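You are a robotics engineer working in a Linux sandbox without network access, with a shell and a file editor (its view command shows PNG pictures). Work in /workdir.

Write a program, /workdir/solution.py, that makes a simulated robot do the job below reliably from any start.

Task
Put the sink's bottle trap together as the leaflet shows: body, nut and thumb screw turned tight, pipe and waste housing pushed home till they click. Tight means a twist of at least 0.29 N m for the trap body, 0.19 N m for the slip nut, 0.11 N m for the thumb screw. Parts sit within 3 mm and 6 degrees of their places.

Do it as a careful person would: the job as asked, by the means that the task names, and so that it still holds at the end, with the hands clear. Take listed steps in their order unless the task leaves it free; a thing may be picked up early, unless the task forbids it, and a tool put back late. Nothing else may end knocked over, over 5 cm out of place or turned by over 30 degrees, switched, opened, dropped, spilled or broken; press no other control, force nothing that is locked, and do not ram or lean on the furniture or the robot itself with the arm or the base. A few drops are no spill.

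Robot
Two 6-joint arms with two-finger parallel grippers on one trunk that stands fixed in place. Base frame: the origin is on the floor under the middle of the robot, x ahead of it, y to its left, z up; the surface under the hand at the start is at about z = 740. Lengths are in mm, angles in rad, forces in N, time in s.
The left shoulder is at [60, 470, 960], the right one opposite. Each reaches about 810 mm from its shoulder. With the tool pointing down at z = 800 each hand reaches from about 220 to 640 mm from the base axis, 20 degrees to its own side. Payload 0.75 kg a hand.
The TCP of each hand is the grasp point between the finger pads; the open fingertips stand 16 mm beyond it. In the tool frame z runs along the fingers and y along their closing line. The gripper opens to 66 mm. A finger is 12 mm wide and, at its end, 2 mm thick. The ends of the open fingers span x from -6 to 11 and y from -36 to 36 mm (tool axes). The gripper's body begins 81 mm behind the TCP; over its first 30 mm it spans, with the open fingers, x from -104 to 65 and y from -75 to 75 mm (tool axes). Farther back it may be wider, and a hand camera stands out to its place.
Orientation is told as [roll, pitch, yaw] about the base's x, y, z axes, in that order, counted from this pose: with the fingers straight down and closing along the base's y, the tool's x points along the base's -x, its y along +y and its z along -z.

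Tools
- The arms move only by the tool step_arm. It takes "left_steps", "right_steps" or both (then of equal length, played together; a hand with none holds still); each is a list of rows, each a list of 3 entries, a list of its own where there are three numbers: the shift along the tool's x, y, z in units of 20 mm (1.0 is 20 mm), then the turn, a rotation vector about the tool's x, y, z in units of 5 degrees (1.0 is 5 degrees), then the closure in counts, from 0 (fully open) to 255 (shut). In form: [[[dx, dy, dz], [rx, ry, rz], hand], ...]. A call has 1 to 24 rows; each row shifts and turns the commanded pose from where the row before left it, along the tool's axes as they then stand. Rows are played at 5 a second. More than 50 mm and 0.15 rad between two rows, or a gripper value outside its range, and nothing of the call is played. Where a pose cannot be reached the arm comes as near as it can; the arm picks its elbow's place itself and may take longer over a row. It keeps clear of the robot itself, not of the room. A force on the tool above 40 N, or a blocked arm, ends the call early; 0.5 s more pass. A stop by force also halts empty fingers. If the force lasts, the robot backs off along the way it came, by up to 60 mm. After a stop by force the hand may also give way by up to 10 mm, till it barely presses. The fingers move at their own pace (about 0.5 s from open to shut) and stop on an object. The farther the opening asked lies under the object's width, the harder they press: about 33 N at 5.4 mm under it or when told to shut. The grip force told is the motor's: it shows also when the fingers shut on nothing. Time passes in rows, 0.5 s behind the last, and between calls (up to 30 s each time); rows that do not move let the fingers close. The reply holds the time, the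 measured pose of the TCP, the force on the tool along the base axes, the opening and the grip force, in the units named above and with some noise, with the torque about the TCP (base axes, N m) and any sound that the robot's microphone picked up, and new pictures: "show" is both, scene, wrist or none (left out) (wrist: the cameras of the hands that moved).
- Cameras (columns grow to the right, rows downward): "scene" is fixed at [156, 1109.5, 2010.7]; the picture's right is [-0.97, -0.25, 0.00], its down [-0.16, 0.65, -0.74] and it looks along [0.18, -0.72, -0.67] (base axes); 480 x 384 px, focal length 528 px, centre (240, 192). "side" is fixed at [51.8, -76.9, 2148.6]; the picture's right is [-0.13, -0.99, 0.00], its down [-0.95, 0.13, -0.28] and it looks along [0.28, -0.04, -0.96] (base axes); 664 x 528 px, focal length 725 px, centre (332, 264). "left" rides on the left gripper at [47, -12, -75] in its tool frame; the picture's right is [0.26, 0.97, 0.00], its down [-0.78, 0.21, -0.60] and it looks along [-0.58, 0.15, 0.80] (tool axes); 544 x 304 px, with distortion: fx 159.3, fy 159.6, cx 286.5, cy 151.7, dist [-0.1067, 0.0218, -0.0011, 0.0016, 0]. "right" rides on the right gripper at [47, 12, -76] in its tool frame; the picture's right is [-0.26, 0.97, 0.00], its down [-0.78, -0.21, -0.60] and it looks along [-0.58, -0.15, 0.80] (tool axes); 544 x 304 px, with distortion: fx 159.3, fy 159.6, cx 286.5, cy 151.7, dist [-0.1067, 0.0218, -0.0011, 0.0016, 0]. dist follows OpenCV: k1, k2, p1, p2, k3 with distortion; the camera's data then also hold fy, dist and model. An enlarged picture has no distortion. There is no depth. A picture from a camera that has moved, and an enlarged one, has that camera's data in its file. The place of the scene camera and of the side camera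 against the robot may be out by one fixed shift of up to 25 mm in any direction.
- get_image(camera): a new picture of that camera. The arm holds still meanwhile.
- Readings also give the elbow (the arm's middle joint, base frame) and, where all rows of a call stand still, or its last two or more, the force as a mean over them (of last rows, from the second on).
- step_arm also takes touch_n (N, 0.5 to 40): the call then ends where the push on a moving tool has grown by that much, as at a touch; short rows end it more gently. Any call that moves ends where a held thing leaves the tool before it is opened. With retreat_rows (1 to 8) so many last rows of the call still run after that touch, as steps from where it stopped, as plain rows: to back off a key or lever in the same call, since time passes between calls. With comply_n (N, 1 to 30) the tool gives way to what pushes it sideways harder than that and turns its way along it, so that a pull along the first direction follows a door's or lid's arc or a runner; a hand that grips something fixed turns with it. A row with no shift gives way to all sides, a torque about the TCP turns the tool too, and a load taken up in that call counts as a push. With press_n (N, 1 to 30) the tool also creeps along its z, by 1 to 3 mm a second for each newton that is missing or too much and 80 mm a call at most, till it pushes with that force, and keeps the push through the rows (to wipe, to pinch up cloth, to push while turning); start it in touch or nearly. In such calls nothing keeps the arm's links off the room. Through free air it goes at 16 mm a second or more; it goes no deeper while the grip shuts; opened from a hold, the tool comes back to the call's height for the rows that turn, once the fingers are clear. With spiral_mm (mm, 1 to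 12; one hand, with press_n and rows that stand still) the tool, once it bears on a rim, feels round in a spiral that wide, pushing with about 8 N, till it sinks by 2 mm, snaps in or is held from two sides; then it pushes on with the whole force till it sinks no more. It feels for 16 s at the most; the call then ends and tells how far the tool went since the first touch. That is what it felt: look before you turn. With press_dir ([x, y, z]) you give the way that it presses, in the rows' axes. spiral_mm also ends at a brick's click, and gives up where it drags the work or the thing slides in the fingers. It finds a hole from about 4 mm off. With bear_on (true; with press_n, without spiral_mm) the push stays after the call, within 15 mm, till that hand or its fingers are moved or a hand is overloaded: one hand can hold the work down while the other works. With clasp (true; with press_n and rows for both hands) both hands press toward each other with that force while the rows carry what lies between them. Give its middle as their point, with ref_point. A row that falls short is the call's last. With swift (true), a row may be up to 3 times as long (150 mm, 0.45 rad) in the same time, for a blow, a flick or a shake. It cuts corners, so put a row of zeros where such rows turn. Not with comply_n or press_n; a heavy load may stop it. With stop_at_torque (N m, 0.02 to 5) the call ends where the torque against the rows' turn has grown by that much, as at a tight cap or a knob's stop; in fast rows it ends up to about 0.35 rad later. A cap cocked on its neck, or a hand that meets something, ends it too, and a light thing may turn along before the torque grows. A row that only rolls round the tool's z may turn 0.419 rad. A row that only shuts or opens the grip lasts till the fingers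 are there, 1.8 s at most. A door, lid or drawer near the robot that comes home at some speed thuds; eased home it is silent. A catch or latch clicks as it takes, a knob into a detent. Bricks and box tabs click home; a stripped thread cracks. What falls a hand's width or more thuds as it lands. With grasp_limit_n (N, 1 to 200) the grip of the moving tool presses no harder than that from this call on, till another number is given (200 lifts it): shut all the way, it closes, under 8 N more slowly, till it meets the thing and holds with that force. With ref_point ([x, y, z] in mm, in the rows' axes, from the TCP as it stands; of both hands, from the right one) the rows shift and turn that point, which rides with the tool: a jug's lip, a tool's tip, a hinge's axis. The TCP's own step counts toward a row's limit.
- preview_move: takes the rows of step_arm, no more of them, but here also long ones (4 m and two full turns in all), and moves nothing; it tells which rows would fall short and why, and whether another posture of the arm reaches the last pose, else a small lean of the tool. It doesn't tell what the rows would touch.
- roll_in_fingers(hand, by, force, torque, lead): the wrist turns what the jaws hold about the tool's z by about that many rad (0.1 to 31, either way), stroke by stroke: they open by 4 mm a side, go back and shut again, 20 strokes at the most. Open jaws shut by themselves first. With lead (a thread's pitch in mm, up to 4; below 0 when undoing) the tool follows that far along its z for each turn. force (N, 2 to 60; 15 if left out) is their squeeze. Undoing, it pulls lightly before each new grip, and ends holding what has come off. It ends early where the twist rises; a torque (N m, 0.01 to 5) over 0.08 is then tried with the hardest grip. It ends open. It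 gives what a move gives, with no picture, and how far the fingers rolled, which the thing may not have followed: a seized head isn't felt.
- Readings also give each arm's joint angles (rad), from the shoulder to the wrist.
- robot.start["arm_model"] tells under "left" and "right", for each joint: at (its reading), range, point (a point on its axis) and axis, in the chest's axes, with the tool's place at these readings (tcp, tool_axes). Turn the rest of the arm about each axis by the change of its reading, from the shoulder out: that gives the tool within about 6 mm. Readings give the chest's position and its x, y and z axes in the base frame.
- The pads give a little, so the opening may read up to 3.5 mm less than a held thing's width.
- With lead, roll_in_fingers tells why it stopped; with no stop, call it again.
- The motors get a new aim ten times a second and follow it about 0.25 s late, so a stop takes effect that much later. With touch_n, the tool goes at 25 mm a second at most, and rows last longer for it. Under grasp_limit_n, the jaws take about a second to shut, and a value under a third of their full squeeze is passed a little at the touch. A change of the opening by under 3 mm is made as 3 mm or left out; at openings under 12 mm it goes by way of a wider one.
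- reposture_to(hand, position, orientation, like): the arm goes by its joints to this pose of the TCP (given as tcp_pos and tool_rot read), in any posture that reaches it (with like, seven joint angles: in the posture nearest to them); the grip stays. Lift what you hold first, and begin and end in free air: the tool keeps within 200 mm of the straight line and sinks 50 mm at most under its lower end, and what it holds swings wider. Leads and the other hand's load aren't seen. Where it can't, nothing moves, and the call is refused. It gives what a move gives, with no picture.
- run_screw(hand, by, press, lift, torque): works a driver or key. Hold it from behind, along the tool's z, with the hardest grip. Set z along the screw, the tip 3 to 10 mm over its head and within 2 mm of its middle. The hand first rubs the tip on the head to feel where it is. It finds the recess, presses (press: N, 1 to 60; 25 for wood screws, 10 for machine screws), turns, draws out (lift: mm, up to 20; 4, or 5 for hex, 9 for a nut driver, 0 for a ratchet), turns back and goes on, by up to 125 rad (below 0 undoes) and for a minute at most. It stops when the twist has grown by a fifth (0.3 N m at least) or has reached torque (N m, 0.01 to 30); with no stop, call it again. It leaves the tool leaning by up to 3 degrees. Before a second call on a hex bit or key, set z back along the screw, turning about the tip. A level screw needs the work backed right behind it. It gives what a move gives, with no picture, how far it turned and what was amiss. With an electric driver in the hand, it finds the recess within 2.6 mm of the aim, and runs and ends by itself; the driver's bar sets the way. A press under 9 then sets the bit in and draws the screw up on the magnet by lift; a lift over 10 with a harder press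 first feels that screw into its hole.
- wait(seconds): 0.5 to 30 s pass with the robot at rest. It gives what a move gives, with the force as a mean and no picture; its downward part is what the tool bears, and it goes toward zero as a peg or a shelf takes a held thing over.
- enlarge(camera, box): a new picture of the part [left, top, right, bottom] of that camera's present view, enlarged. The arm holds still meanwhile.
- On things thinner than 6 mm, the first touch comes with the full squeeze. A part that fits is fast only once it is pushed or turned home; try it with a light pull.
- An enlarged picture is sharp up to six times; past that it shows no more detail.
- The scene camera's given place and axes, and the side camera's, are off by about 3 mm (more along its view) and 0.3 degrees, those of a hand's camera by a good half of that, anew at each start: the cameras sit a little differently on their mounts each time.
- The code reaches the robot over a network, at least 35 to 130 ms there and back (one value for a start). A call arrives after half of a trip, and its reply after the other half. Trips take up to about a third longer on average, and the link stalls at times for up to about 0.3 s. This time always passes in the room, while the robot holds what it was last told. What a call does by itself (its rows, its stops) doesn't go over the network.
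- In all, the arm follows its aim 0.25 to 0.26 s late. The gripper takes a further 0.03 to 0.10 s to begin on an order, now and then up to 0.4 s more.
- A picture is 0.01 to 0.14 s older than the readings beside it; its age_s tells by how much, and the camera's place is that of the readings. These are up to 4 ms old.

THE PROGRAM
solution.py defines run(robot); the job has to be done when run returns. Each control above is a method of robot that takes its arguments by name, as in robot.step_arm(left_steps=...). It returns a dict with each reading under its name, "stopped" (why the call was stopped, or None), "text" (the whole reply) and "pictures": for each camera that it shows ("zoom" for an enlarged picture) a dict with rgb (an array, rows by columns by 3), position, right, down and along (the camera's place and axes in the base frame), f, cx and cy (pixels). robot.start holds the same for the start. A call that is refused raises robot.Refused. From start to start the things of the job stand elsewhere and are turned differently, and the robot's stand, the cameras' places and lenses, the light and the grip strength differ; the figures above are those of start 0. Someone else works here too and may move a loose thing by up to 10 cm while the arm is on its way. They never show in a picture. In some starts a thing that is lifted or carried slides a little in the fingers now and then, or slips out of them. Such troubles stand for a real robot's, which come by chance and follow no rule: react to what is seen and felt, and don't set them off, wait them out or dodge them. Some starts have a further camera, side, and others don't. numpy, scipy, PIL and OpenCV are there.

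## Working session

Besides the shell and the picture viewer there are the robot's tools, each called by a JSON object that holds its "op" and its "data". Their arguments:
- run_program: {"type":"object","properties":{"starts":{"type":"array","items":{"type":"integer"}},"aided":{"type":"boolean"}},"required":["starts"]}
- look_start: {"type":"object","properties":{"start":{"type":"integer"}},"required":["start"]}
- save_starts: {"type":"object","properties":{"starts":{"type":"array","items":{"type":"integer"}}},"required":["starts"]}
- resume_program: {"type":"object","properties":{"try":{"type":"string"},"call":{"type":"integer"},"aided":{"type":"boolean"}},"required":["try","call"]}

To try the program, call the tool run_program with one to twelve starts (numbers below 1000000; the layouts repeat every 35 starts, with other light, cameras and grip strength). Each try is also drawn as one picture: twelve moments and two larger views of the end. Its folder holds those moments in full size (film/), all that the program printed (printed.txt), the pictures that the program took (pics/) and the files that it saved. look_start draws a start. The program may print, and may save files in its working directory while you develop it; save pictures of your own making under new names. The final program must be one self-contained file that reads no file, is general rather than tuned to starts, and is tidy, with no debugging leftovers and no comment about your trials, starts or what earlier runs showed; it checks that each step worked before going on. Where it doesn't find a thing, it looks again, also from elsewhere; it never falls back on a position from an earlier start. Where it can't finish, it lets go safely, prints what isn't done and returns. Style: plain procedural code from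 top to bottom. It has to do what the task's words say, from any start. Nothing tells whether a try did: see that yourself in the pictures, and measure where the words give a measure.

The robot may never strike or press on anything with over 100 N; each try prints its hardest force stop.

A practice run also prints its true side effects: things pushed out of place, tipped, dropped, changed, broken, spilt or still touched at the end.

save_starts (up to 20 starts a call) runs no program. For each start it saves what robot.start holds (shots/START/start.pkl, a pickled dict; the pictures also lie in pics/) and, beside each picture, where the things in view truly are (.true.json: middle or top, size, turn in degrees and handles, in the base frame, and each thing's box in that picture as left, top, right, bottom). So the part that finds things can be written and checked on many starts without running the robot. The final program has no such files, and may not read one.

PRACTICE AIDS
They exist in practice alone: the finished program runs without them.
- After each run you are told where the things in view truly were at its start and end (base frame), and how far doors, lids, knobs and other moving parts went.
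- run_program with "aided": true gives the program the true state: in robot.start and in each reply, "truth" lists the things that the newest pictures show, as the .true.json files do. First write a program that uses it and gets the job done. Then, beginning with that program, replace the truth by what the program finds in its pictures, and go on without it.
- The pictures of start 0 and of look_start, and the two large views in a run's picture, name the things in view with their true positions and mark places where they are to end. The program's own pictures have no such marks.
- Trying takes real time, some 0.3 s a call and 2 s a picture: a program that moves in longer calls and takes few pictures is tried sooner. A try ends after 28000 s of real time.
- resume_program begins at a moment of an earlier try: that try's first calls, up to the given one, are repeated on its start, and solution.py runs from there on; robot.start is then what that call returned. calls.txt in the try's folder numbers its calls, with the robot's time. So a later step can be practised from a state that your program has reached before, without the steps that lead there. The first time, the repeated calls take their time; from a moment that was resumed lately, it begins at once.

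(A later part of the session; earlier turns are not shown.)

```bash
cd /workdir && cat src/6_handling.py
```

```text
# ---------------------------------------------------------------- steering

HOVER, LOW_HOVER = 65.0, 38.0


def push_on(hand, way=-Z):
    return -np.dot(state.reply[hand + "_force"], way)


def approach_way(tool):
    """As near straight down as the fingers can go without moving along their closing line."""
    return unit(tool[2, 1] * tool[:3, 1] - Z)


def hover_height(hand, goal):
    """How high over a pose the tool can wait without stretching the arm."""
    way = approach_way(goal)
    return next((height for height in (HOVER, 55, 45) if strain(hand, shift(-height * way) @ goal) < 1), LOW_HOVER)


def come_over(hand, goal):
    """Brings the tool over a pose and some way down, which takes up the joints' slack, and sets it straight."""
    way, height = approach_way(goal), hover_height(hand, goal)
    joints = joints_for(hand, shift(-height * way) @ goal)
    if joints is None:
        raise Trouble(f"the {hand} arm cannot reach its place")
    travel(hand, joints)
    slide(hand, .55 * (height - 25) * way)
    straighten(hand, goal)


def straighten(hand, goal):
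    for _ in range(2):
        tool, way = tool_pose(hand), approach_way(goal)
        miss, turn = goal[:3, 3] - tool[:3, 3], rotvec(goal @ inv(tool))
        aside = miss - (miss @ way) * way
        if norm(turn) > .009 or norm(aside) > 3:
            aim = state.aim[hand]
            play(hand, [twisted(aim, np.r_[aside + 3 * way, turn] * part, aim[:3, 3]) for part in (.4, .7, 1)])


def steer(hand, tip, target, way=-Z, bear=5, narrow=12):
    """Brings a point of the tool to a target in short steps. Tells whether it got there before something
    pushed back by `bear` N.

    The elbow follows small corrections only the way it is already sliding. For one the other way it is swung
    through its slack and back, which is left out on the last `narrow` mm."""
    wrist = apply(tool_pose(hand), -LINKS[5]) + target - apply(tool_pose(hand), tip) - 12 * way
    flow = np.sign((wrist - SHOULDER[hand]) @ way)
    pushes, swings, waits = [], 0, 0
    for _ in range(70):
        miss = target - apply(tool_pose(hand), tip)
        if miss @ way < .6:
            return True
        _, axes, places = chain(hand, state.joints[hand])
        downstream = flow * unit(np.cross(way, axes[1]))
        ahead = miss @ downstream
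        across = miss - (miss @ way) * way - ahead * downstream
        if miss @ way > narrow and (swings == 0 or ahead < -.7 and swings < 5):
            swing = flow * .022 * np.cross(axes[2], places[4] - places[2])
            correction = (ahead - 1) * downstream + .8 * across
            moves = [swing, swing + correction, swing + correction, swing / 2 + correction + way / 2, correction + way]
            swings += 1
        elif norm(across) > .8 and miss @ way < narrow + 6 and waits < 10:
            moves, waits = [min(1.5, norm(across)) * unit(across)], waits + 1
        else:
            step = np.clip(.35 * miss @ way, min(2, miss @ way), 8)
            moves = [step * way + np.clip(.6 * (ahead - .5), 0, .35 * step) * downstream + .7 * across]
        pushes.append(push_on(hand, way))
        went = play(hand, [shift(move) @ state.aim[hand] for move in moves])
        if not went or push_on(hand, way) > np.clip(np.median(pushes), 2, 5) + bear:
            return False
    return False


def creep(hand, tip, target, stride=4.0, free=0 * Z):
    """Shifts the aim, a little at a time, till a point of the tool has come as far as the target.
    Along the free direction the point may go as it likes."""
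    way = unit(target - apply(tool_pose(hand), tip))
    for _ in range(20):
        miss = target - apply(tool_pose(hand), tip)
        miss -= (miss @ free) * free
        step = .8 * (miss - (miss @ way) * way) + np.clip(miss @ way, 1, stride) * way
        if miss @ way < .5 or not slide(hand, step, 20):
            return


def roll(hand, end, pace, lead=0.0, **options):
    """Rolls the wrist to this angle, by `pace` a row, advancing by `lead` a turn."""
    turn = end - read_joints(hand, state.aim[hand])[5]
    turns = np.linspace(0, turn, int(abs(turn) / pace) + 2)[1:]
    return play(hand, [state.aim[hand] @ frame(rot(Z * part), Z * lead * part / (2 * PI)) for part in turns], **options)


def wind(hand, turns):
    """Turns the joints' aims by these small angles."""
    joints = state.joints[hand]
    play(hand, [twisted(state.aim[hand], jacobian(hand, joints) @ turns, read_pose(hand, joints)[:3, 3])])


def bear_down(hand, force):
    """Winds the joints up so that the tool pushes straight down by this much more."""
    wind(hand, -force * jacobian(hand, state.joints[hand])[2] / JOINT_STIFFNESS)


def press(hand, force):
    """Pushes straight down, harder and harder up to this force, and eases off. Tells whether something snapped in."""
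    rest, spot = state.aim[hand], tool_pose(hand)[:3, 3]
    for _ in range(16):
        if "snap" in state.heard or push_on(hand) > force or state.reply["stopped"] or tool_pose(hand)[2, 3] < spot[2] - 12:
            break
        drift = (tool_pose(hand)[:3, 3] - spot) * [1, 1, 0]
        if norm(drift) > 1:
            slide(hand, -.7 * drift)
        bear_down(hand, np.clip(force - push_on(hand), 2, 5))
    if not state.reply["stopped"]:
        play(hand, between(state.aim[hand], rest, 4))
    return "snap" in state.heard


def take_weight(hand, way=Z):
    """Winds the joints through their slack till the shoulder starts to lift. A plain lift would swing the tool."""
    start = state.joints[hand]
    rates = np.linalg.solve(jacobian(hand, start), np.r_[way, 0, 0, 0])
    turns = np.clip(2000 * rates, -1, 1) * [0, 0, .011, 0, .004, 0]
    for _ in range(12):
        turns[1] = -np.clip(.003 * (push_on(hand) + 3), .005, .02)
        wind(hand, turns)
        turns *= 0
        if state.joints[hand][1] < start[1] - .0015:
            return


def back_off(hand, distance=None, narrow=14):
    """Draws the tool back the way it came, with care over the first `narrow` mm."""
    tip, way = apply(tool_pose(hand), FINGERTIPS), -approach_way(tool_pose(hand))
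    distance = distance or hover_height(hand, tool_pose(hand))
    take_weight(hand, way)
    creep(hand, FINGERTIPS, tip + narrow * way, 5)
    slide(hand, (distance - narrow) * way, 12)


# ---------------------------------------------------------------- grips

FINGERTIPS = np.array([1, -.7, 16.3])
# Where a part is held: piece, height on its axis, width there, how far the fingertips reach past that,
# and for a grip on a ring's wall that wall's radius.
HOLDS = {"bowl": [(0, 38.5, 48.6, 4, 0), (0, 28.5, 58, 8, 0)],
         "seal": [(0, 0, 3.5, 1.2, 26.75), (0, 0, 3.5, 1.2, -26.75), (0, 1.5, 57, 6, 0)],
         "body": [(0, 72, 46.2, 6.5, 0), (0, 8, 57, 9, 0), (1, 44, 32.2, 7, 0)],
         "washer": [(0, 4.5, 4.1, 1.3, 18.45), (0, 4.5, 4.1, 1.3, -18.45), (0, 4, 41, 1, 0)],
         "nut": [(0, 10, 55, 8, 0)],
         "pipe": [(0, 45, 32, 9, 0), (0, 80, 32, 5, 0), (0, 10, 32, 7, 0)],
         "housing": [(0, 31.5, 57, 9, 0)],
         "gasket": [(0, 0, 6.5, 1.2, 25.25), (0, 0, 6.5, 1.2, -25.25), (0, 2, 57, 6, 0)],
         "strainer": [(0, 10.3, 58, 4, 0)],
         "screw": [(0, 31, 24, 5.5, 0)]}


def cheapest(options):
    return min(options, key=lambda option: option.cost, default=Record(cost=np.inf))


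def grips(name, pitches):
    """Ways to hold a part, the fingers pitched by these angles from its axis."""
    thing, found = state.things[name], []
    pose = pose_of(thing)
    for rank, (piece, height, width, bite, wall) in enumerate(state.holds[name]):
        place = thing.shape.pieces[piece][1] @ shift(Z * height)
        up, pad = (pose @ place)[2], FINGERTIPS - bite * Z
        for spin, pitch in itertools.product(np.arctan2(up[1], up[0]) + np.arange(24) * PI / 12, pitches):
            grip = place @ frame(pointing(spin, pitch)) @ shift(wall * Y)
            if wall:  # A leaning ring is taken at its high side, the fingers leaning half as much.
                if (pose @ grip)[2, 3] - up[3] < abs(wall) * norm(up[:2]) - 1.2:
                    continue
                grip = grip @ frame(rot(X * (pose @ grip)[2, 1] / 2))
            grip = grip @ shift(-pad)
            tool = pose @ grip
            tilt, slant = angle(tool[:3, 2], -Z), abs(tool[2, 1])
            if tilt < 1.1 and slant < .51:
                found.append(Record(pose=grip, pad=pad, width=width, opening=min(OPEN, width + (10 if wall else 18)),
                                    bite=bite, wall=wall, rank=rank,
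                                    cost=.3 * rank + tilt ** 2 + 2 * slant + .4 * min(abs(pitch), .7) ** 2))
    return found


def strain(hand, tool):
    """How awkward a pose is for an arm: stretched, with a straight wrist or with its roll near the end."""
    joints = joints_for(hand, tool)
    if joints is None or joints[4] < .45 or joints[2] < .5 or abs(joints[5]) > 2.9:
        return np.inf
    return 1.5 * max(0, 1.15 - joints[2]) + .1 / joints[4] + .03 * joints[5] ** 2


def room_for(hand, tool, opening, *names):
    """How easily the tool can come down to this pose at a part: a cost, infinite if it cannot."""
    path = [shift(-height * approach_way(tool)) @ tool for height in (0, 20, LOW_HOVER + 4)]
    if max(strain(hand, pose) for pose in path) == np.inf:
        return np.inf
    spare = [*names, names[0] + " peg", *movable(hand)]
    room = min(clearance(hand, joints_for(hand, pose), opening, spare, True) for pose in path)
    return 2 / room + strain(hand, tool) if room > 2.5 else np.inf


def on_peg(name):
    pose = pose_of(state.things[name])
    return name in RINGS and angle(pose[:3, 2], Z) < .15 and 5 < pose[2, 3] - BOARD_TOP < 16


def ground_under(points):
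    on_board = (np.abs(apply(inv(state.board), points)[:, :2]) < BOARD_HALF + 4).all(1)
    return np.where(on_board, BOARD_TOP, TABLE_TOP)


def usable_grips(hand, name, pitches, *spare):
    """The grips that this hand can take on the part as it lies, the easiest first."""
    thing, usable = state.things[name], []
    if thing.hand:
        state.grip[thing.hand].pose = inv(own_pose(thing))
        return [state.grip[hand]] if hand == thing.hand else []
    for grip in grips(name, pitches):
        tool = pose_of(thing) @ grip.pose
        # A peg fills its ring, and has ribs along the board's diagonals.
        if on_peg(name) and np.abs(tool[:3, 1] @ state.board[:3, :2]).max() < .96:
            continue
        if name in RINGS and on_peg(name) == bool(grip.wall) or strain(hand, tool) == np.inf:
            continue
        fingers = apply(tool, np.vstack(finger_points(grip.width + 2) + finger_points(grip.opening)))
        lift = max(0, (ground_under(fingers) - fingers[:, 2]).max() + (-1.5 if grip.wall else 1.5))
        if lift < 1.5 + grip.bite / 3 and (grip.wall or distance_to(thing, fingers + lift * Z).min() > 0):
            grip.pose, grip.pad = grip.pose @ shift(lift * tool[2, :3]), grip.pad - lift * tool[2, :3]
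            room = room_for(hand, pose_of(thing) @ grip.pose, grip.opening, name, *spare)
            if room == np.inf:
                grip.opening = grip.width + 6
                room = 1 + room_for(hand, pose_of(thing) @ grip.pose, grip.width + 2, name, *spare)
            grip.hand, grip.cost = hand, grip.cost + room
            usable.append(grip)
    return sorted((grip for grip in usable if grip.cost < np.inf), key=lambda grip: grip.cost)


def set_fingers(hand, opening, force=200):
    state.opening[hand] = opening
    play(hand, [state.aim[hand]] * 3, grasp_limit_n=force)


def check(hand, name, spread, guesses=()):
    """Looks at a thing from where the hand is, and raises Lost if it is not within spread of its place."""
    if not any(sight(picture_with(hand, [name], margin), name, spread, guesses) for margin in (10, 25)):
        raise Lost(name)


def held_spread(hand):
    return PINCHED if state.grip[hand].wall else SLID


def check_held(hand, name):
    """The same for a thing in the fingers, where it may have swung. A squashed ring can only be felt."""
    grip = state.grip[hand]
    if name not in RINGS or state.width[hand] > grip.width - 7:
        if not sight(picture_with(hand, [name]), name, held_spread(hand)):
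            swung = [twisted(own_pose(state.things[name]), np.r_[0, 0, 0, turn * Y], grip.pad) for turn in (-.7, -.35, .35, .7)]
            check(hand, name, 2 * np.array(held_spread(hand)), swung)


def grasp(hand, name, grip):
    """Brings the fingers round a part, with two looks on the way, and shuts them gently."""
    state.opening[hand] = grip.opening
    come_over(hand, pose_of(state.things[name]) @ grip.pose)
    for short in (22, 0):
        check(hand, name, NUDGED)
        goal = pose_of(state.things[name]) @ grip.pose
        steer(hand, grip.pad, apply(goal, grip.pad) - short * approach_way(goal), approach_way(goal), 2.5 if grip.wall and not short else 5)
    if norm(apply(goal, grip.pad) - apply(tool_pose(hand), grip.pad)) > 5:
        back_off(hand)
        raise Trouble(f"the fingers did not get round the {name}")
    if not grip.wall:
        set_fingers(hand, grip.width - 7, 3)
    state.grip[hand] = grip


def attach(name, hand, spread):
    """From now on the thing is believed to move with this hand, or with none."""
    pose = pose_of(state.things[name])
    state.things[name] = new_thing(name, inv(tool_pose(hand)) @ pose if hand else pose, spread, hand)


def take(hand, name, grip):
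    grasp(hand, name, grip)
    set_fingers(hand, max(grip.width - 12, 0))
    attach(name, hand, held_spread(hand))


def pick(hand, name, grip):
    if not held_by(hand):
        take(hand, name, grip)
        state.on_pegs.discard(name)
        back_off(hand)
        check_held(hand, name)


def unseat(hand, name, grip):
    """Sets a rubber ring half off its peg, where its wall can be reached. Held from outside it would squash."""
    grasp(hand, name, grip)
    tool, seat = tool_pose(hand), pose_of(state.things[name])
    way = unit(np.cross(tool[:3, 1], Z))
    way *= np.sign(way @ (SHOULDER[hand] - tool[:3, 3]))
    set_fingers(hand, grip.width - 7.5, 9)
    take_weight(hand)
    creep(hand, FINGERTIPS, apply(tool, FINGERTIPS) + 2 * Z)
    play(hand, [shift(lift * Z + aside * way) @ state.aim[hand] for lift, aside in ((5, 2), (8, 8), (9, 15))])
    set_fingers(hand, OPEN)
    state.grip[hand] = None
    back_off(hand)
    state.on_pegs.discard(name)
    state.things[name] = new_thing(name, shift(4 * way) @ seat, NUDGED)
    check(hand, name, [5, 5, 2, .08, .08, .1], askew(shift(-2 * Z) @ seat, .3, 8))


def let_go(hand):
    while held_by(hand):
        attach(held_by(hand).name, None, [2, 2, 2, .04, .04, .05])
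    if push_on(hand) > 5:
        bear_down(hand, 2 - push_on(hand))
    set_fingers(hand, state.grip[hand].opening)
    state.grip[hand] = None


def put_down(hand, name, pose):
    come_over(hand, pose @ inv(own_pose(state.things[name])))
    check_held(hand, name)
    held = own_pose(state.things[name])
    goal = pose @ inv(held)
    straighten(hand, goal)
    steer(hand, held[:3, 3], pose[:3, 3] - Z, bear=3)
    let_go(hand)
    back_off(hand)
    state.things[name] = new_thing(name, pose, [3, 3, 1, .03, .03, .1])
    check(hand, name, [5, 5, 2, .08, .08, .15])


def room_round(points, spare):
    """The distance from each point to the nearest thing."""
    return np.min([distance_to(thing, points) for thing in state.things.values() if thing.name not in spare], 0)


def free_spots(name, cost, spare=()):
    """Places on the board with room for a part: (place, cost), the cheapest first."""
    spots = apply(state.board, [(x, y, 0) for x in np.arange(-130, 131, 10) for y in np.arange(-345, 346, 15)])
    costs = [cost(spot) + .02 * max(0, 65 - room) if room > 42 else np.inf
             for spot, room in zip(spots, room_round(spots + 12 * Z, (name, *spare)))]
    chosen = []
    for index in np.argsort(costs):
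        if costs[index] < np.inf and len(chosen) < 20 and all(norm(spots[index] - spots[other]) > 35 for other in chosen):
            chosen.append(index)
    return [(spots[index], costs[index]) for index in chosen]


def set_on(thing, grip, place, lean, yaw):
    """The thing's pose when it is tipped to this lean, turned by yaw and set on a place."""
    turn = pose_of(thing)[:3, :3]
    side = turn[:, 2] if abs(turn[2, 2]) < .98 else -turn @ grip.pose[:3, 2]
    turn = rot(Z * yaw) @ swing(turn[:, 2], np.sin(lean) * unit(side * [1, 1, 0]) + np.cos(lean) * Z) @ turn
    return frame(turn, place - np.r_[(turn @ thing.shape.middle)[:2], (thing.shape.hull @ turn[2]).min()])


def plan_move(hand, name, pitches, goals, lean=0.0, then=lambda pose: 0):
    """The cheapest way to take a part to one of these (place, cost), given what each pose will then cost."""
    thing, plans, possible = state.things[name], [], {}
    kinds = {(grip.rank, *np.round(grip.pose[2, :3], 1)): grip for grip in usable_grips(hand, name, pitches)[::-1]}
    for grip, (place, cost), yaw in itertools.product(kinds.values(), goals, np.arange(12) * PI / 6):
        pose = set_on(thing, grip, place, lean, yaw)
        tool = pose @ grip.pose
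        cost += grip.cost + .6 * angle(tool[:3, 2], -Z) ** 2 + abs(pose[:3, 2] @ heading(bearing(WORKER, place)))
        cost += max(0, -tool[2, 0])  # From under the fingers the camera sees little of the place.
        if abs(tool[2, 1]) < .51 and tool[2, 2] < -.4 and strain(hand, tool) < np.inf:
            plans.append(Record(hand=hand, grip=grip, pose=pose, cost=cost + strain(hand, tool)))
    for plan in sorted(plans, key=lambda plan: plan.cost)[:4000]:
        key = (*np.round(plan.pose[:2, 3] / 10), *np.round(3 * plan.pose[:2, 2]))
        if key not in possible and len(possible) < 20:
            gap = room_round(apply(plan.pose, thing.shape.hull), [name]).min() if len(goals) > 1 else 20
            if gap > 10 and room_for(hand, plan.pose @ plan.grip.pose, plan.grip.opening, name) < np.inf:
                plan.cost += 10 / gap + then(plan.pose)
                possible[key] = plan
    return cheapest(possible.values())


def move_part(name, plan):
    pick(plan.hand, name, plan.grip)
    put_down(plan.hand, name, plan.pose)
```

```bash
cd /workdir && cat src/5_looking.py src/4_motion.py
```

```text
# ---------------------------------------------------------------- looking

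# Views of a part: the turn of the line of sight from the arm's bearing, its tilt and the hand's roll.
VIEWS_ROUND = ((0, .3, 0), (.6, .7, 1.3), (-.6, .7, -1.3), (0, .1, -2.5), (1.3, .9, 0), (-1.3, .9, 0), (PI, .3, 2.3))
NUDGED = [5, 5, 1, .02, .02, .1]
SLID = [2, 1, 3, .04, .12, .08]
SETTLED = [3, 3, 3, .06, .06, .2]
PINCHED = [3, 1, .7, .15, .15, .1]


def viewing_pose(hand, target, distance, yaw, tilt, spin, inward=.15):
    """The tool pose from which its camera sees the target past the fingers, looking along yaw and tilt."""
    camera = camera_mount(hand)[:3, 3]
    sight = unit(Z - inward * unit(camera * [1, 1, 0]))
    turn = pointing(yaw, tilt, spin) @ swing(sight, Z)
    return frame(turn, target - turn @ (camera + distance * sight))


def nearer_hand(place):
    """The hand that is to look at a place: the nearer one, unless only the other one is empty."""
    return min(HANDS, key=lambda hand: reach(hand, place) + 330 * bool(state.grip[hand]))


def overview(hand, place):
    """A picture from high above of about 450 by 230 mm of the table round a place."""
    target = np.r_[place[:2], BOARD_TOP]
    for tilt in np.arange(0, 1, .1):
        yaw = bearing(hand, target)
        joints = joints_for(hand, viewing_pose(hand, target, 400, yaw, tilt, yaw + .26 * SIDE[hand], .06))
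        if joints is not None and clearance(hand, joints, spare=movable(hand)) > 30:
            travel(hand, joints)
            return snapshot(hand, [170, 0, 404, 131])
    raise Trouble("a part of the table cannot be seen from above")


def face(hand, target, wish, distance=180):
    """Brings the hand's camera to the free place nearest to the wished view of a point."""
    offsets = sorted(itertools.product(range(-4, 5), range(-3, 5), range(-3, 4), range(4)), key=norm)
    for offset in offsets:
        turn, tilt, spin, farther = np.r_[wish, distance] + np.multiply(offset, [.3, .15, .5, 25])
        joints = joints_for(hand, viewing_pose(hand, target, farther, bearing(hand, target) + turn, tilt, spin))
        if joints is not None and joints[4] > 0 and clearance(hand, joints, spare=movable(hand)) > 28:
            return travel(hand, joints)
    raise Trouble("a part cannot be looked at closely")


def picture_of(hand, place, radius):
    return snapshot(hand, box_around(hand, place + radius * np.vstack([np.eye(3), -np.eye(3)])))


def picture_with(hand, names, margin=10):
    points = np.vstack([apply(pose_of(state.things[name]), state.things[name].shape.hull) for name in names])
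    return snapshot(hand, box_around(hand, np.vstack([points + margin * way for way in (X, -X, Y, -Y)])))


def loosen(name, spread):
    """Starts a new belief about a thing that may have been moved by about this much."""
    thing = state.things[name]
    state.things[name] = new_thing(name, own_pose(thing), spread, thing.hand)


def fits(sighting):
    return sighting.support > .62 and sighting.share > .2 and sighting.surprise < 30


def sight(view, name, spread=None, guesses=()):
    """Tells whether the picture shows the thing where it is believed, or within spread of that or of a guess.
    Keeps what it shows."""
    thing = state.things[name]
    others = [other for other in state.things.values() if other is not thing]
    sighting = match(view, thing, others)
    for pose in [own_pose(thing), *guesses] if spread is not None else ():
        moved = new_thing(name, pose, spread, thing.hand)
        second = match(view, moved, others)
        if fits(second) and (not fits(sighting) or second.support > sighting.support + .03):
            thing, sighting = moved, second
    if fits(sighting):
        state.things[name] = thing
        add_sighting(thing, sighting)
    return fits(sighting)


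def askew(pose, lean, offset):
    """The pose shifted by offset and tipped by lean toward each of eight sides."""
    return [pose @ frame(rot(lean * np.cross(Z, way)), offset * way) for way in map(heading, np.arange(8) * PI / 4)]


def set_level(thing):
    """A part found standing on the board or the table stands level there, which tells the arms' tilt."""
    pose = own_pose(thing)
    for level in [BOARD_TOP + PEG_HEIGHT] if thing.name in state.on_pegs else [BOARD_TOP, TABLE_TOP]:
        if angle(pose[:3, 2], Z) < .05 and abs(pose[2, 3] - level) < (15 if thing.name in state.on_pegs else 4):
            upright = frame(rot(np.cross(pose[:3, 2], Z)) @ pose[:3, :3], np.r_[pose[:2, 3], level])
            thing.guess, thing.pivot = upright, apply(upright, thing.shape.middle)
            thing.twist, thing.spread = pose_gap(thing.shape, pose, upright), np.array([30, 30, .5, .01, .01, .2])
            adjust()


def identify(hand, place, names, views=2):
    """Looks closely at a place from several sides and keeps whichever of these parts lies there."""
    face(hand, place, VIEWS_ROUND[0], 150 + max(state.shapes[name].size for name in names))
    view = picture_of(hand, place, 35 + max(state.shapes[name].size for name in names))
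    spots = [place + 25 * heading(k * PI / 2) for k in range(4)] if views > 2 else [place]
    for leans in (RESTS, dict.fromkeys(names, range(0, 181, 15))):
        found = [c for c in candidates(view, {name: leans[name] for name in names}, spots)
                 if c.merit > .2 and c.sighting.support > .67 and (views > 2 or is_vacant(c))]
        if found:
            break
    else:
        return False
    best = max(found, key=lambda c: c.merit * c.sighting.support ** 6)
    thing = state.things[best.name] = new_thing(best.name, best.pose, [30, 30, 30, .3, .3, .3])
    add_sighting(thing, best.sighting)
    for wish in VIEWS_ROUND[1:] if len(state.things) % 2 else VIEWS_ROUND[2:0:-1] + VIEWS_ROUND[3:]:
        face(hand, middle_of(thing), wish)
        sight(picture_with(hand, [best.name], 25 if views > 2 else 10), best.name)
        if len(thing.sightings) >= views:
            break
    if len(thing.sightings) < 2:
        state.sighted.pop()
        del state.things[best.name]
        adjust()
        return False
    set_level(thing)
    return True


def is_vacant(candidate):
    """Whether a part could rest at the candidate's pose, in front of the leaflet and not inside another."""
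    lowest = apply(candidate.pose, state.shapes[candidate.name].hull)[:, 2].min()
    x, y, _ = candidate.place
    return (TABLE_TOP - 12 < lowest < BOARD_TOP + 20 and (x < state.leaflet_x + 20 or y < state.leaflet_y)
            and all(norm((middle_of(thing) - candidate.place)[:2]) > 25 for thing in state.things.values()
                    if thing.name in RESTS))


def pick_out(views, names, rests, close_views=2):
    """Goes to the likeliest places in these pictures, best first, till all these parts are identified."""
    wanted = {name: RESTS[name][:rests] for name in names if name not in state.things}
    found = [c for view in views for c in candidates(view, wanted)]
    tried = []
    for c in sorted(found, key=lambda c: -c.merit):
        missing = [name for name in names if name not in state.things]
        if (c.name in missing and c.merit > .08 and len(tried) < 3 + len(wanted) and (close_views > 2 or is_vacant(c))
                and all(norm((c.place - place)[:2]) > 20 for place in tried)):
            tried.append(c.place)
            identify(c.sighting.hand if close_views > 2 else nearer_hand(c.place), c.place, missing, close_views)
    return all(name in state.things for name in names)


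def sweep(hand, offset=0):
    """Overviews of this hand's half of the table."""
    near, far = (40, 300) if hand == "left" else (-170, -430)
    return [overview(hand, np.array(place) + offset) for place in ((330, far), (490, far), (490, near), (330, near))]


def search(names, rests=None, close_views=2, hands=HANDS):
    """Sweeps the table from changing places till these parts are found."""
    for offset in ((-50, 60), (60, -70), (0, 130)):
        if all(name in state.things for name in names):
            return
        pick_out([view for hand in hands for view in sweep(hand, offset)], names, rests, close_views)
    missing = [name for name in names if name not in state.things]
    if missing:
        raise Trouble("cannot find the " + " and the ".join(missing))


def find_again(name, guesses=()):
    """Looks for a part that was not seen at its place: from other sides, then round that place, then everywhere."""
    place = middle_of(state.things[name])
    hand = nearer_hand(place)
    for wish in VIEWS_ROUND[:2]:
        face(hand, place, wish, 150 + state.shapes[name].size)
        if sight(picture_with(hand, [name], 25), name, SETTLED, guesses):
            return
    state.on_pegs.discard(name)
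    del state.things[name]
    pick_out([overview(hand, place + 60 * way * X) for way in (-1, 1)], [name], None)
    search([name])


def locate_board():
    """Places the board, its pegs and its block by the rings on the pegs."""
    known = np.array([FIXTURES[name + " peg"] for name in RINGS])
    seen = np.array([middle_of(state.things[name])[:2] for name in RINGS])
    pairs = sorted(itertools.combinations(range(3), 2), key=lambda p: -norm(known[p[0]] - known[p[1]]))
    for i, j in pairs:
        along = (seen[i] - seen[j]) / (known[i] - known[j])[1]
        if abs(norm(along) - 1) < .03 and abs(along[0]) < .1:
            break
    turn = rot(Z * np.arctan2(-along[0], along[1]))
    state.board = frame(turn, np.r_[seen[i] - turn[:2, :2] @ known[i], BOARD_TOP])
    state.leaflet_x, state.leaflet_y = state.board[:2, 3] + [190, -80]
    for name, place in FIXTURES.items():
        state.things[name] = new_thing(name, state.board @ shift([*place, 0]), [5, 5, 1, .005, .005, .03])


def survey():
    """Learns each arm's errors on a coloured ring, then finds the board and all the other parts."""
    views = {}
    for hand in HANDS:
        park(hand)
    for hand, ring in (("left", "washer"), ("right", "gasket")):
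        views[hand] = sweep(hand)
        state.wood[hand] = wood_tint(views[hand])
        pick_out(views[hand], [ring], 1, len(VIEWS_ROUND))
        search([ring], 1, len(VIEWS_ROUND), [hand])
    state.leaflet_x, state.leaflet_y = middle_of(state.things["gasket"])[:2] + [250, 50]
    pick_out(views["left"] + views["right"], list(RESTS), 1)
    search(list(RESTS))
    far_hand = OTHER[state.things["bowl"].sightings[0].hand]
    for wish in VIEWS_ROUND[:2]:
        face(far_hand, middle_of(state.things["bowl"]), wish)
        sight(picture_with(far_hand, ["bowl"], 20), "bowl")
    locate_board()


# ---------------------------------------------------------------- moving

OPEN = 66.0
TRAVEL_FLOOR = BOARD_TOP + 43
STAND_EDGE = np.array([205, 833])  # x and z of the upper front edge of the robot's own stand
PARKED = {hand: np.array([.1 * SIDE[hand], -.45, 1.8, 0, 1.79, 0]) for hand in HANDS}
JOINT_STIFFNESS = np.array([43, 265, 227, 10, 37, 10]) * 1e3  # N mm for each rad that a joint is off its aim

# The gripper behind its fingers, as balls in the tool frame: x, y, z, radius.
GRIPPER_BALLS = np.array(
    [(x, y, z, 15) for x in (-10, 12) for y in (-62, -31, 0, 31, 62) for z in (-94, -112)]
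    + [(-84, 0, -104, 27), (-50, 0, -120, 22), (47, 0, -82, 18), (0, 0, -140, 34), (0, 0, -172, 34), (0, 0, -200, 38)],
    float)


class Trouble(Exception):
    """A step did not go as planned."""


class Lost(Trouble):
    """A part is not where it was believed to be."""

    def __init__(self, name):
        super().__init__(f"the {name} is not where it was")
        self.name = name


def arm_balls(hand, joints, width):
    """Centres and radii of balls that stand for the fingers, the gripper and the forearm."""
    tool, _, places = chain(hand, joints + state.errors[ERROR_SLOT[hand]][:6])
    fingers = np.vstack(finger_points(width))
    centres = np.vstack([apply(tool, fingers), apply(tool, GRIPPER_BALLS[:, :3]), np.linspace(places[4], places[2], 7)[1:]])
    return apply(foot_pose(hand), centres), np.r_[np.zeros(len(fingers)), GRIPPER_BALLS[:, 3], [42] * 6]


def held_by(hand):
    return next((thing for thing in state.things.values() if thing.hand == hand), None)


def distance_to(thing, points):
    """Distance from points to the drums that enclose the thing."""
    distances, local = [], apply(inv(pose_of(thing)), points)
    for to_piece, drums in thing.shape.drums:
        x, y, z = apply(to_piece, local).T[:, :, None]
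        out = np.array([np.hypot(x, y) - drums[:, 0], np.maximum(z - drums[:, 2], drums[:, 1] - z)])
        distances.append(norm(np.maximum(out, 0), axis=0) + np.minimum(out.max(0), 0))
    return np.hstack(distances).min(1)


def clearance(hand, joints, width=None, spare=(), at_work=False):
    """The least room between an arm with its load and the board, the leaflet, the things and the robot.

    At work, the load is not counted and the fingers may come right down to the table."""
    centres, radii = arm_balls(hand, joints, state.width[hand] if width is None else width)
    load = held_by(hand)
    if load and not at_work:
        points = apply(tool_pose(hand, joints) @ own_pose(load), load.shape.hull)
        centres, radii = np.vstack([centres, points]), np.r_[radii, np.zeros(len(points))]
    room = centres[:, 2] - (np.where(radii == 0, TABLE_TOP - 50, BOARD_TOP) if at_work else TRAVEL_FLOOR)
    beyond = centres[:, 0] - state.leaflet_x - .36 * (np.minimum(centres[:, 2], 1005) - TABLE_TOP)
    room = np.minimum(room, np.maximum.reduce([-beyond, centres[:, 2] - 1010, state.leaflet_y - centres[:, 1]]))
    room = np.minimum(room, norm(np.maximum(centres[:, ::2] - STAND_EDGE, 0), axis=1))
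    for thing in state.things.values():
        if thing is not load and thing.name not in spare:
            if (norm(centres - middle_of(thing), axis=1) - radii).min() < thing.shape.size + 40:
                room = np.minimum(room, distance_to(thing, centres))
    if "arm" not in spare:
        others, sizes = arm_balls(OTHER[hand], state.joints[OTHER[hand]], state.width[OTHER[hand]])
        room = np.minimum(room, (norm(centres[:, None] - others, axis=2) - sizes).min(1) - 5)
    return min((room - radii).min(), 40)


def note(reply):
    """Keeps the readings of a reply; the tool's pose gives the joints their last digits."""
    for hand in HANDS:
        roll, pitch, yaw = reply[hand + "_tool_rot"]
        turn = rot(Z * yaw) @ rot(Y * pitch) @ rot(X * roll) @ pointing(0)
        joints = np.array(reply[hand + "_joint angles"])[[0, 1, 3, 4, 5, 6]]
        joints[[0, 3, 5]] *= -SIDE[hand]
        state.joints[hand] = joints_near(hand, joints, frame(turn, reply[hand + "_tcp_pos"]), 1)
        state.width[hand] = reply[hand + "_gripper_width"]
    state.reply = reply
    state.heard += "".join(line for line in reply["text"].splitlines() if line.startswith("heard"))


def play(hand, aims, **options):
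    """Sends the arm's aim through these poses (as the motors read them). Tells whether it got through."""
    rows, closure = [], int(round(255 * (1 - state.opening[hand] / OPEN)))
    for aim in aims:
        twist = twist_to(state.aim[hand], aim)
        only_rolls = norm(twist[3:] @ aim[:3, :2]) < 1e-9
        count = int(max(norm(twist[:3]) / 49, norm(twist[3:]) / (.41 if only_rolls else .147))) + 1
        for pose in between(state.aim[hand], aim, count):
            step, state.aim[hand] = inv(state.aim[hand]) @ pose, pose
            rows.append([np.round(step[:3, 3] / 20, 6).tolist(), np.round(np.degrees(rotvec(step)) / 5, 6).tolist(), closure])
    for first in range(0, len(rows), 24):
        note(state.robot.step_arm(**{hand + "_steps": rows[first:first + 24]}, **options))
        if state.reply["stopped"] or "out of reach" in state.reply["text"]:
            state.aim[hand] = read_pose(hand, state.joints[hand])
            if "left the tool" in state.reply["text"] and held_by(hand):
                raise Lost(held_by(hand).name)
            return False
    return True


def pause(hand, rows=1):
    play(hand, [state.aim[hand]] * rows)


def joint_path(hand, corners, stride):
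    """Joint readings along straight legs in joint space, easing in and out, each step a legal row."""
    dense = np.vstack([corners[:1]] + [np.linspace(a, b, 13)[1:] for a, b in zip(corners, corners[1:])])
    poses = [read_pose(hand, joints) for joints in dense]
    steps = [max(norm(a[:3, 3] - b[:3, 3]) / stride, norm(rotvec(inv(a) @ b)) / .125, np.abs(turn).max() / .2, 1e-6)
             for a, b, turn in zip(poses, poses[1:], np.diff(dense, axis=0))]
    gone = np.r_[0, np.cumsum(steps)]
    count = int(gone[-1] + 2.2)
    pace = np.minimum(1, .45 * np.minimum(np.arange(count) + 1, count - np.arange(count)))
    stops = np.cumsum(pace) / pace.sum() * gone[-1]
    return np.array([np.interp(stops, gone, column) for column in dense.T]).T


def raised(hand, joints, lift):
    """Joints with the tool this much higher, drawn in toward the shoulder if the reach asks for it."""
    pose = tool_pose(hand, joints)
    for back in (0, .3, .7, 1.2):
        higher = joints_for(hand, shift(lift * (Z - back * heading(joints[0]))) @ pose)
        if higher is not None and np.abs(higher - joints).max() < 1:
            return higher
    return joints - [0, lift / 500, 0, 0, 0, 0]


def routes(hand, start, goal):
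    """Ways for the joints to go, from the most direct to ever wider detours."""
    for a, b in ((0, 0), (40, 0), (0, 40), (40, 40), (110, 30), (30, 110), (110, 110), (230, 40), (40, 230), (230, 230)):
        yield [start, raised(hand, start, a), raised(hand, goal, b), goal]
    for lift in (60, 200):
        yield [start, raised(hand, start, lift), PARKED[hand], raised(hand, goal, lift), goal]
    chance = np.random.default_rng(0)
    for spread in np.linspace(.03, .25, 150):
        a, b = (raised(hand, end, chance.uniform(20, 200)) + chance.normal(0, spread, 6) for end in (start, goal))
        middle = (raised(hand, (a + b) / 2, chance.uniform(0, 200)) + spread * 4 * PARKED[hand]) / (1 + spread * 4)
        yield [start, *np.clip([a, middle, b], JOINT_LOW, JOINT_HIGH), goal]


def find_path(hand, goal):
    start = state.joints[hand]
    ends = [(tool_pose(hand, joints)[:3, 3], clearance(hand, joints)) for joints in (start, goal)]
    for route in map(np.array, routes(hand, start, goal)):
        if route[:, 4].min() < .1:  # The wrist passes through its straight pose only in the arm's own plane.
            route[1:-1, [3, 5]] = 0
        for joints in joint_path(hand, route, 15):
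            place = tool_pose(hand, joints)[:3, 3]
            if clearance(hand, joints) < min([22] + [room - 3 + .2 * norm(place - end) for end, room in ends]):
                break
        else:
            return joint_path(hand, route, 20 if held_by(hand) else 36)
    raise Trouble(f"the {hand} arm has no free way")


def movable(hand):
    """What can be moved out of this hand's way: the other arm, unless it has hold of something."""
    return ["arm"] if state.grip[OTHER[hand]] is None else []


def follow(hand, path):
    aims = [read_pose(hand, joints) for joints in path]
    if not play(hand, [read_pose(hand, state.joints[hand])] + aims + aims[-1:]):
        raise Trouble(f"the {hand} arm was stopped: {state.reply['stopped']}")


def park(hand):
    if np.abs(state.joints[hand] - PARKED[hand]).max() > .2:
        follow(hand, find_path(hand, PARKED[hand]))


def travel(hand, goal):
    """Takes an arm to these joints through free air. The other one makes way unless it has hold of something."""
    if movable(hand):
        park(OTHER[hand])
    follow(hand, find_path(hand, goal))


def slide(hand, vector, stride=8.0, **options):
    """Shifts the arm's aim along a straight line without turning it."""
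    count = int(norm(vector) / stride) + 1
    return play(hand, [shift(vector * (k + 1) / count) @ state.aim[hand] for k in range(count)], **options)


def start_up(robot):
    state.robot, state.joints, state.width, state.heard, state.drag = robot, {}, {}, "", 0
    note(robot.start)
    state.lens = robot.start["pictures"]
    state.aim = {hand: read_pose(hand, state.joints[hand]) for hand in HANDS}
    state.mount = {hand: inv(state.aim[hand]) @ picture_pose(state.lens[hand]) for hand in HANDS}
    state.opening, state.grip = dict.fromkeys(HANDS, OPEN), dict.fromkeys(HANDS)
    state.errors, state.errors_cov = np.zeros(36), np.diag(ERROR_SPREAD ** 2)
    state.things, state.sighted, state.wood, state.done = {}, [], {}, []
    state.shapes, state.holds, state.on_pegs = dict(SHAPES), dict(HOLDS), set(RINGS)
    state.leaflet_x, state.leaflet_y = 570, -1000
```

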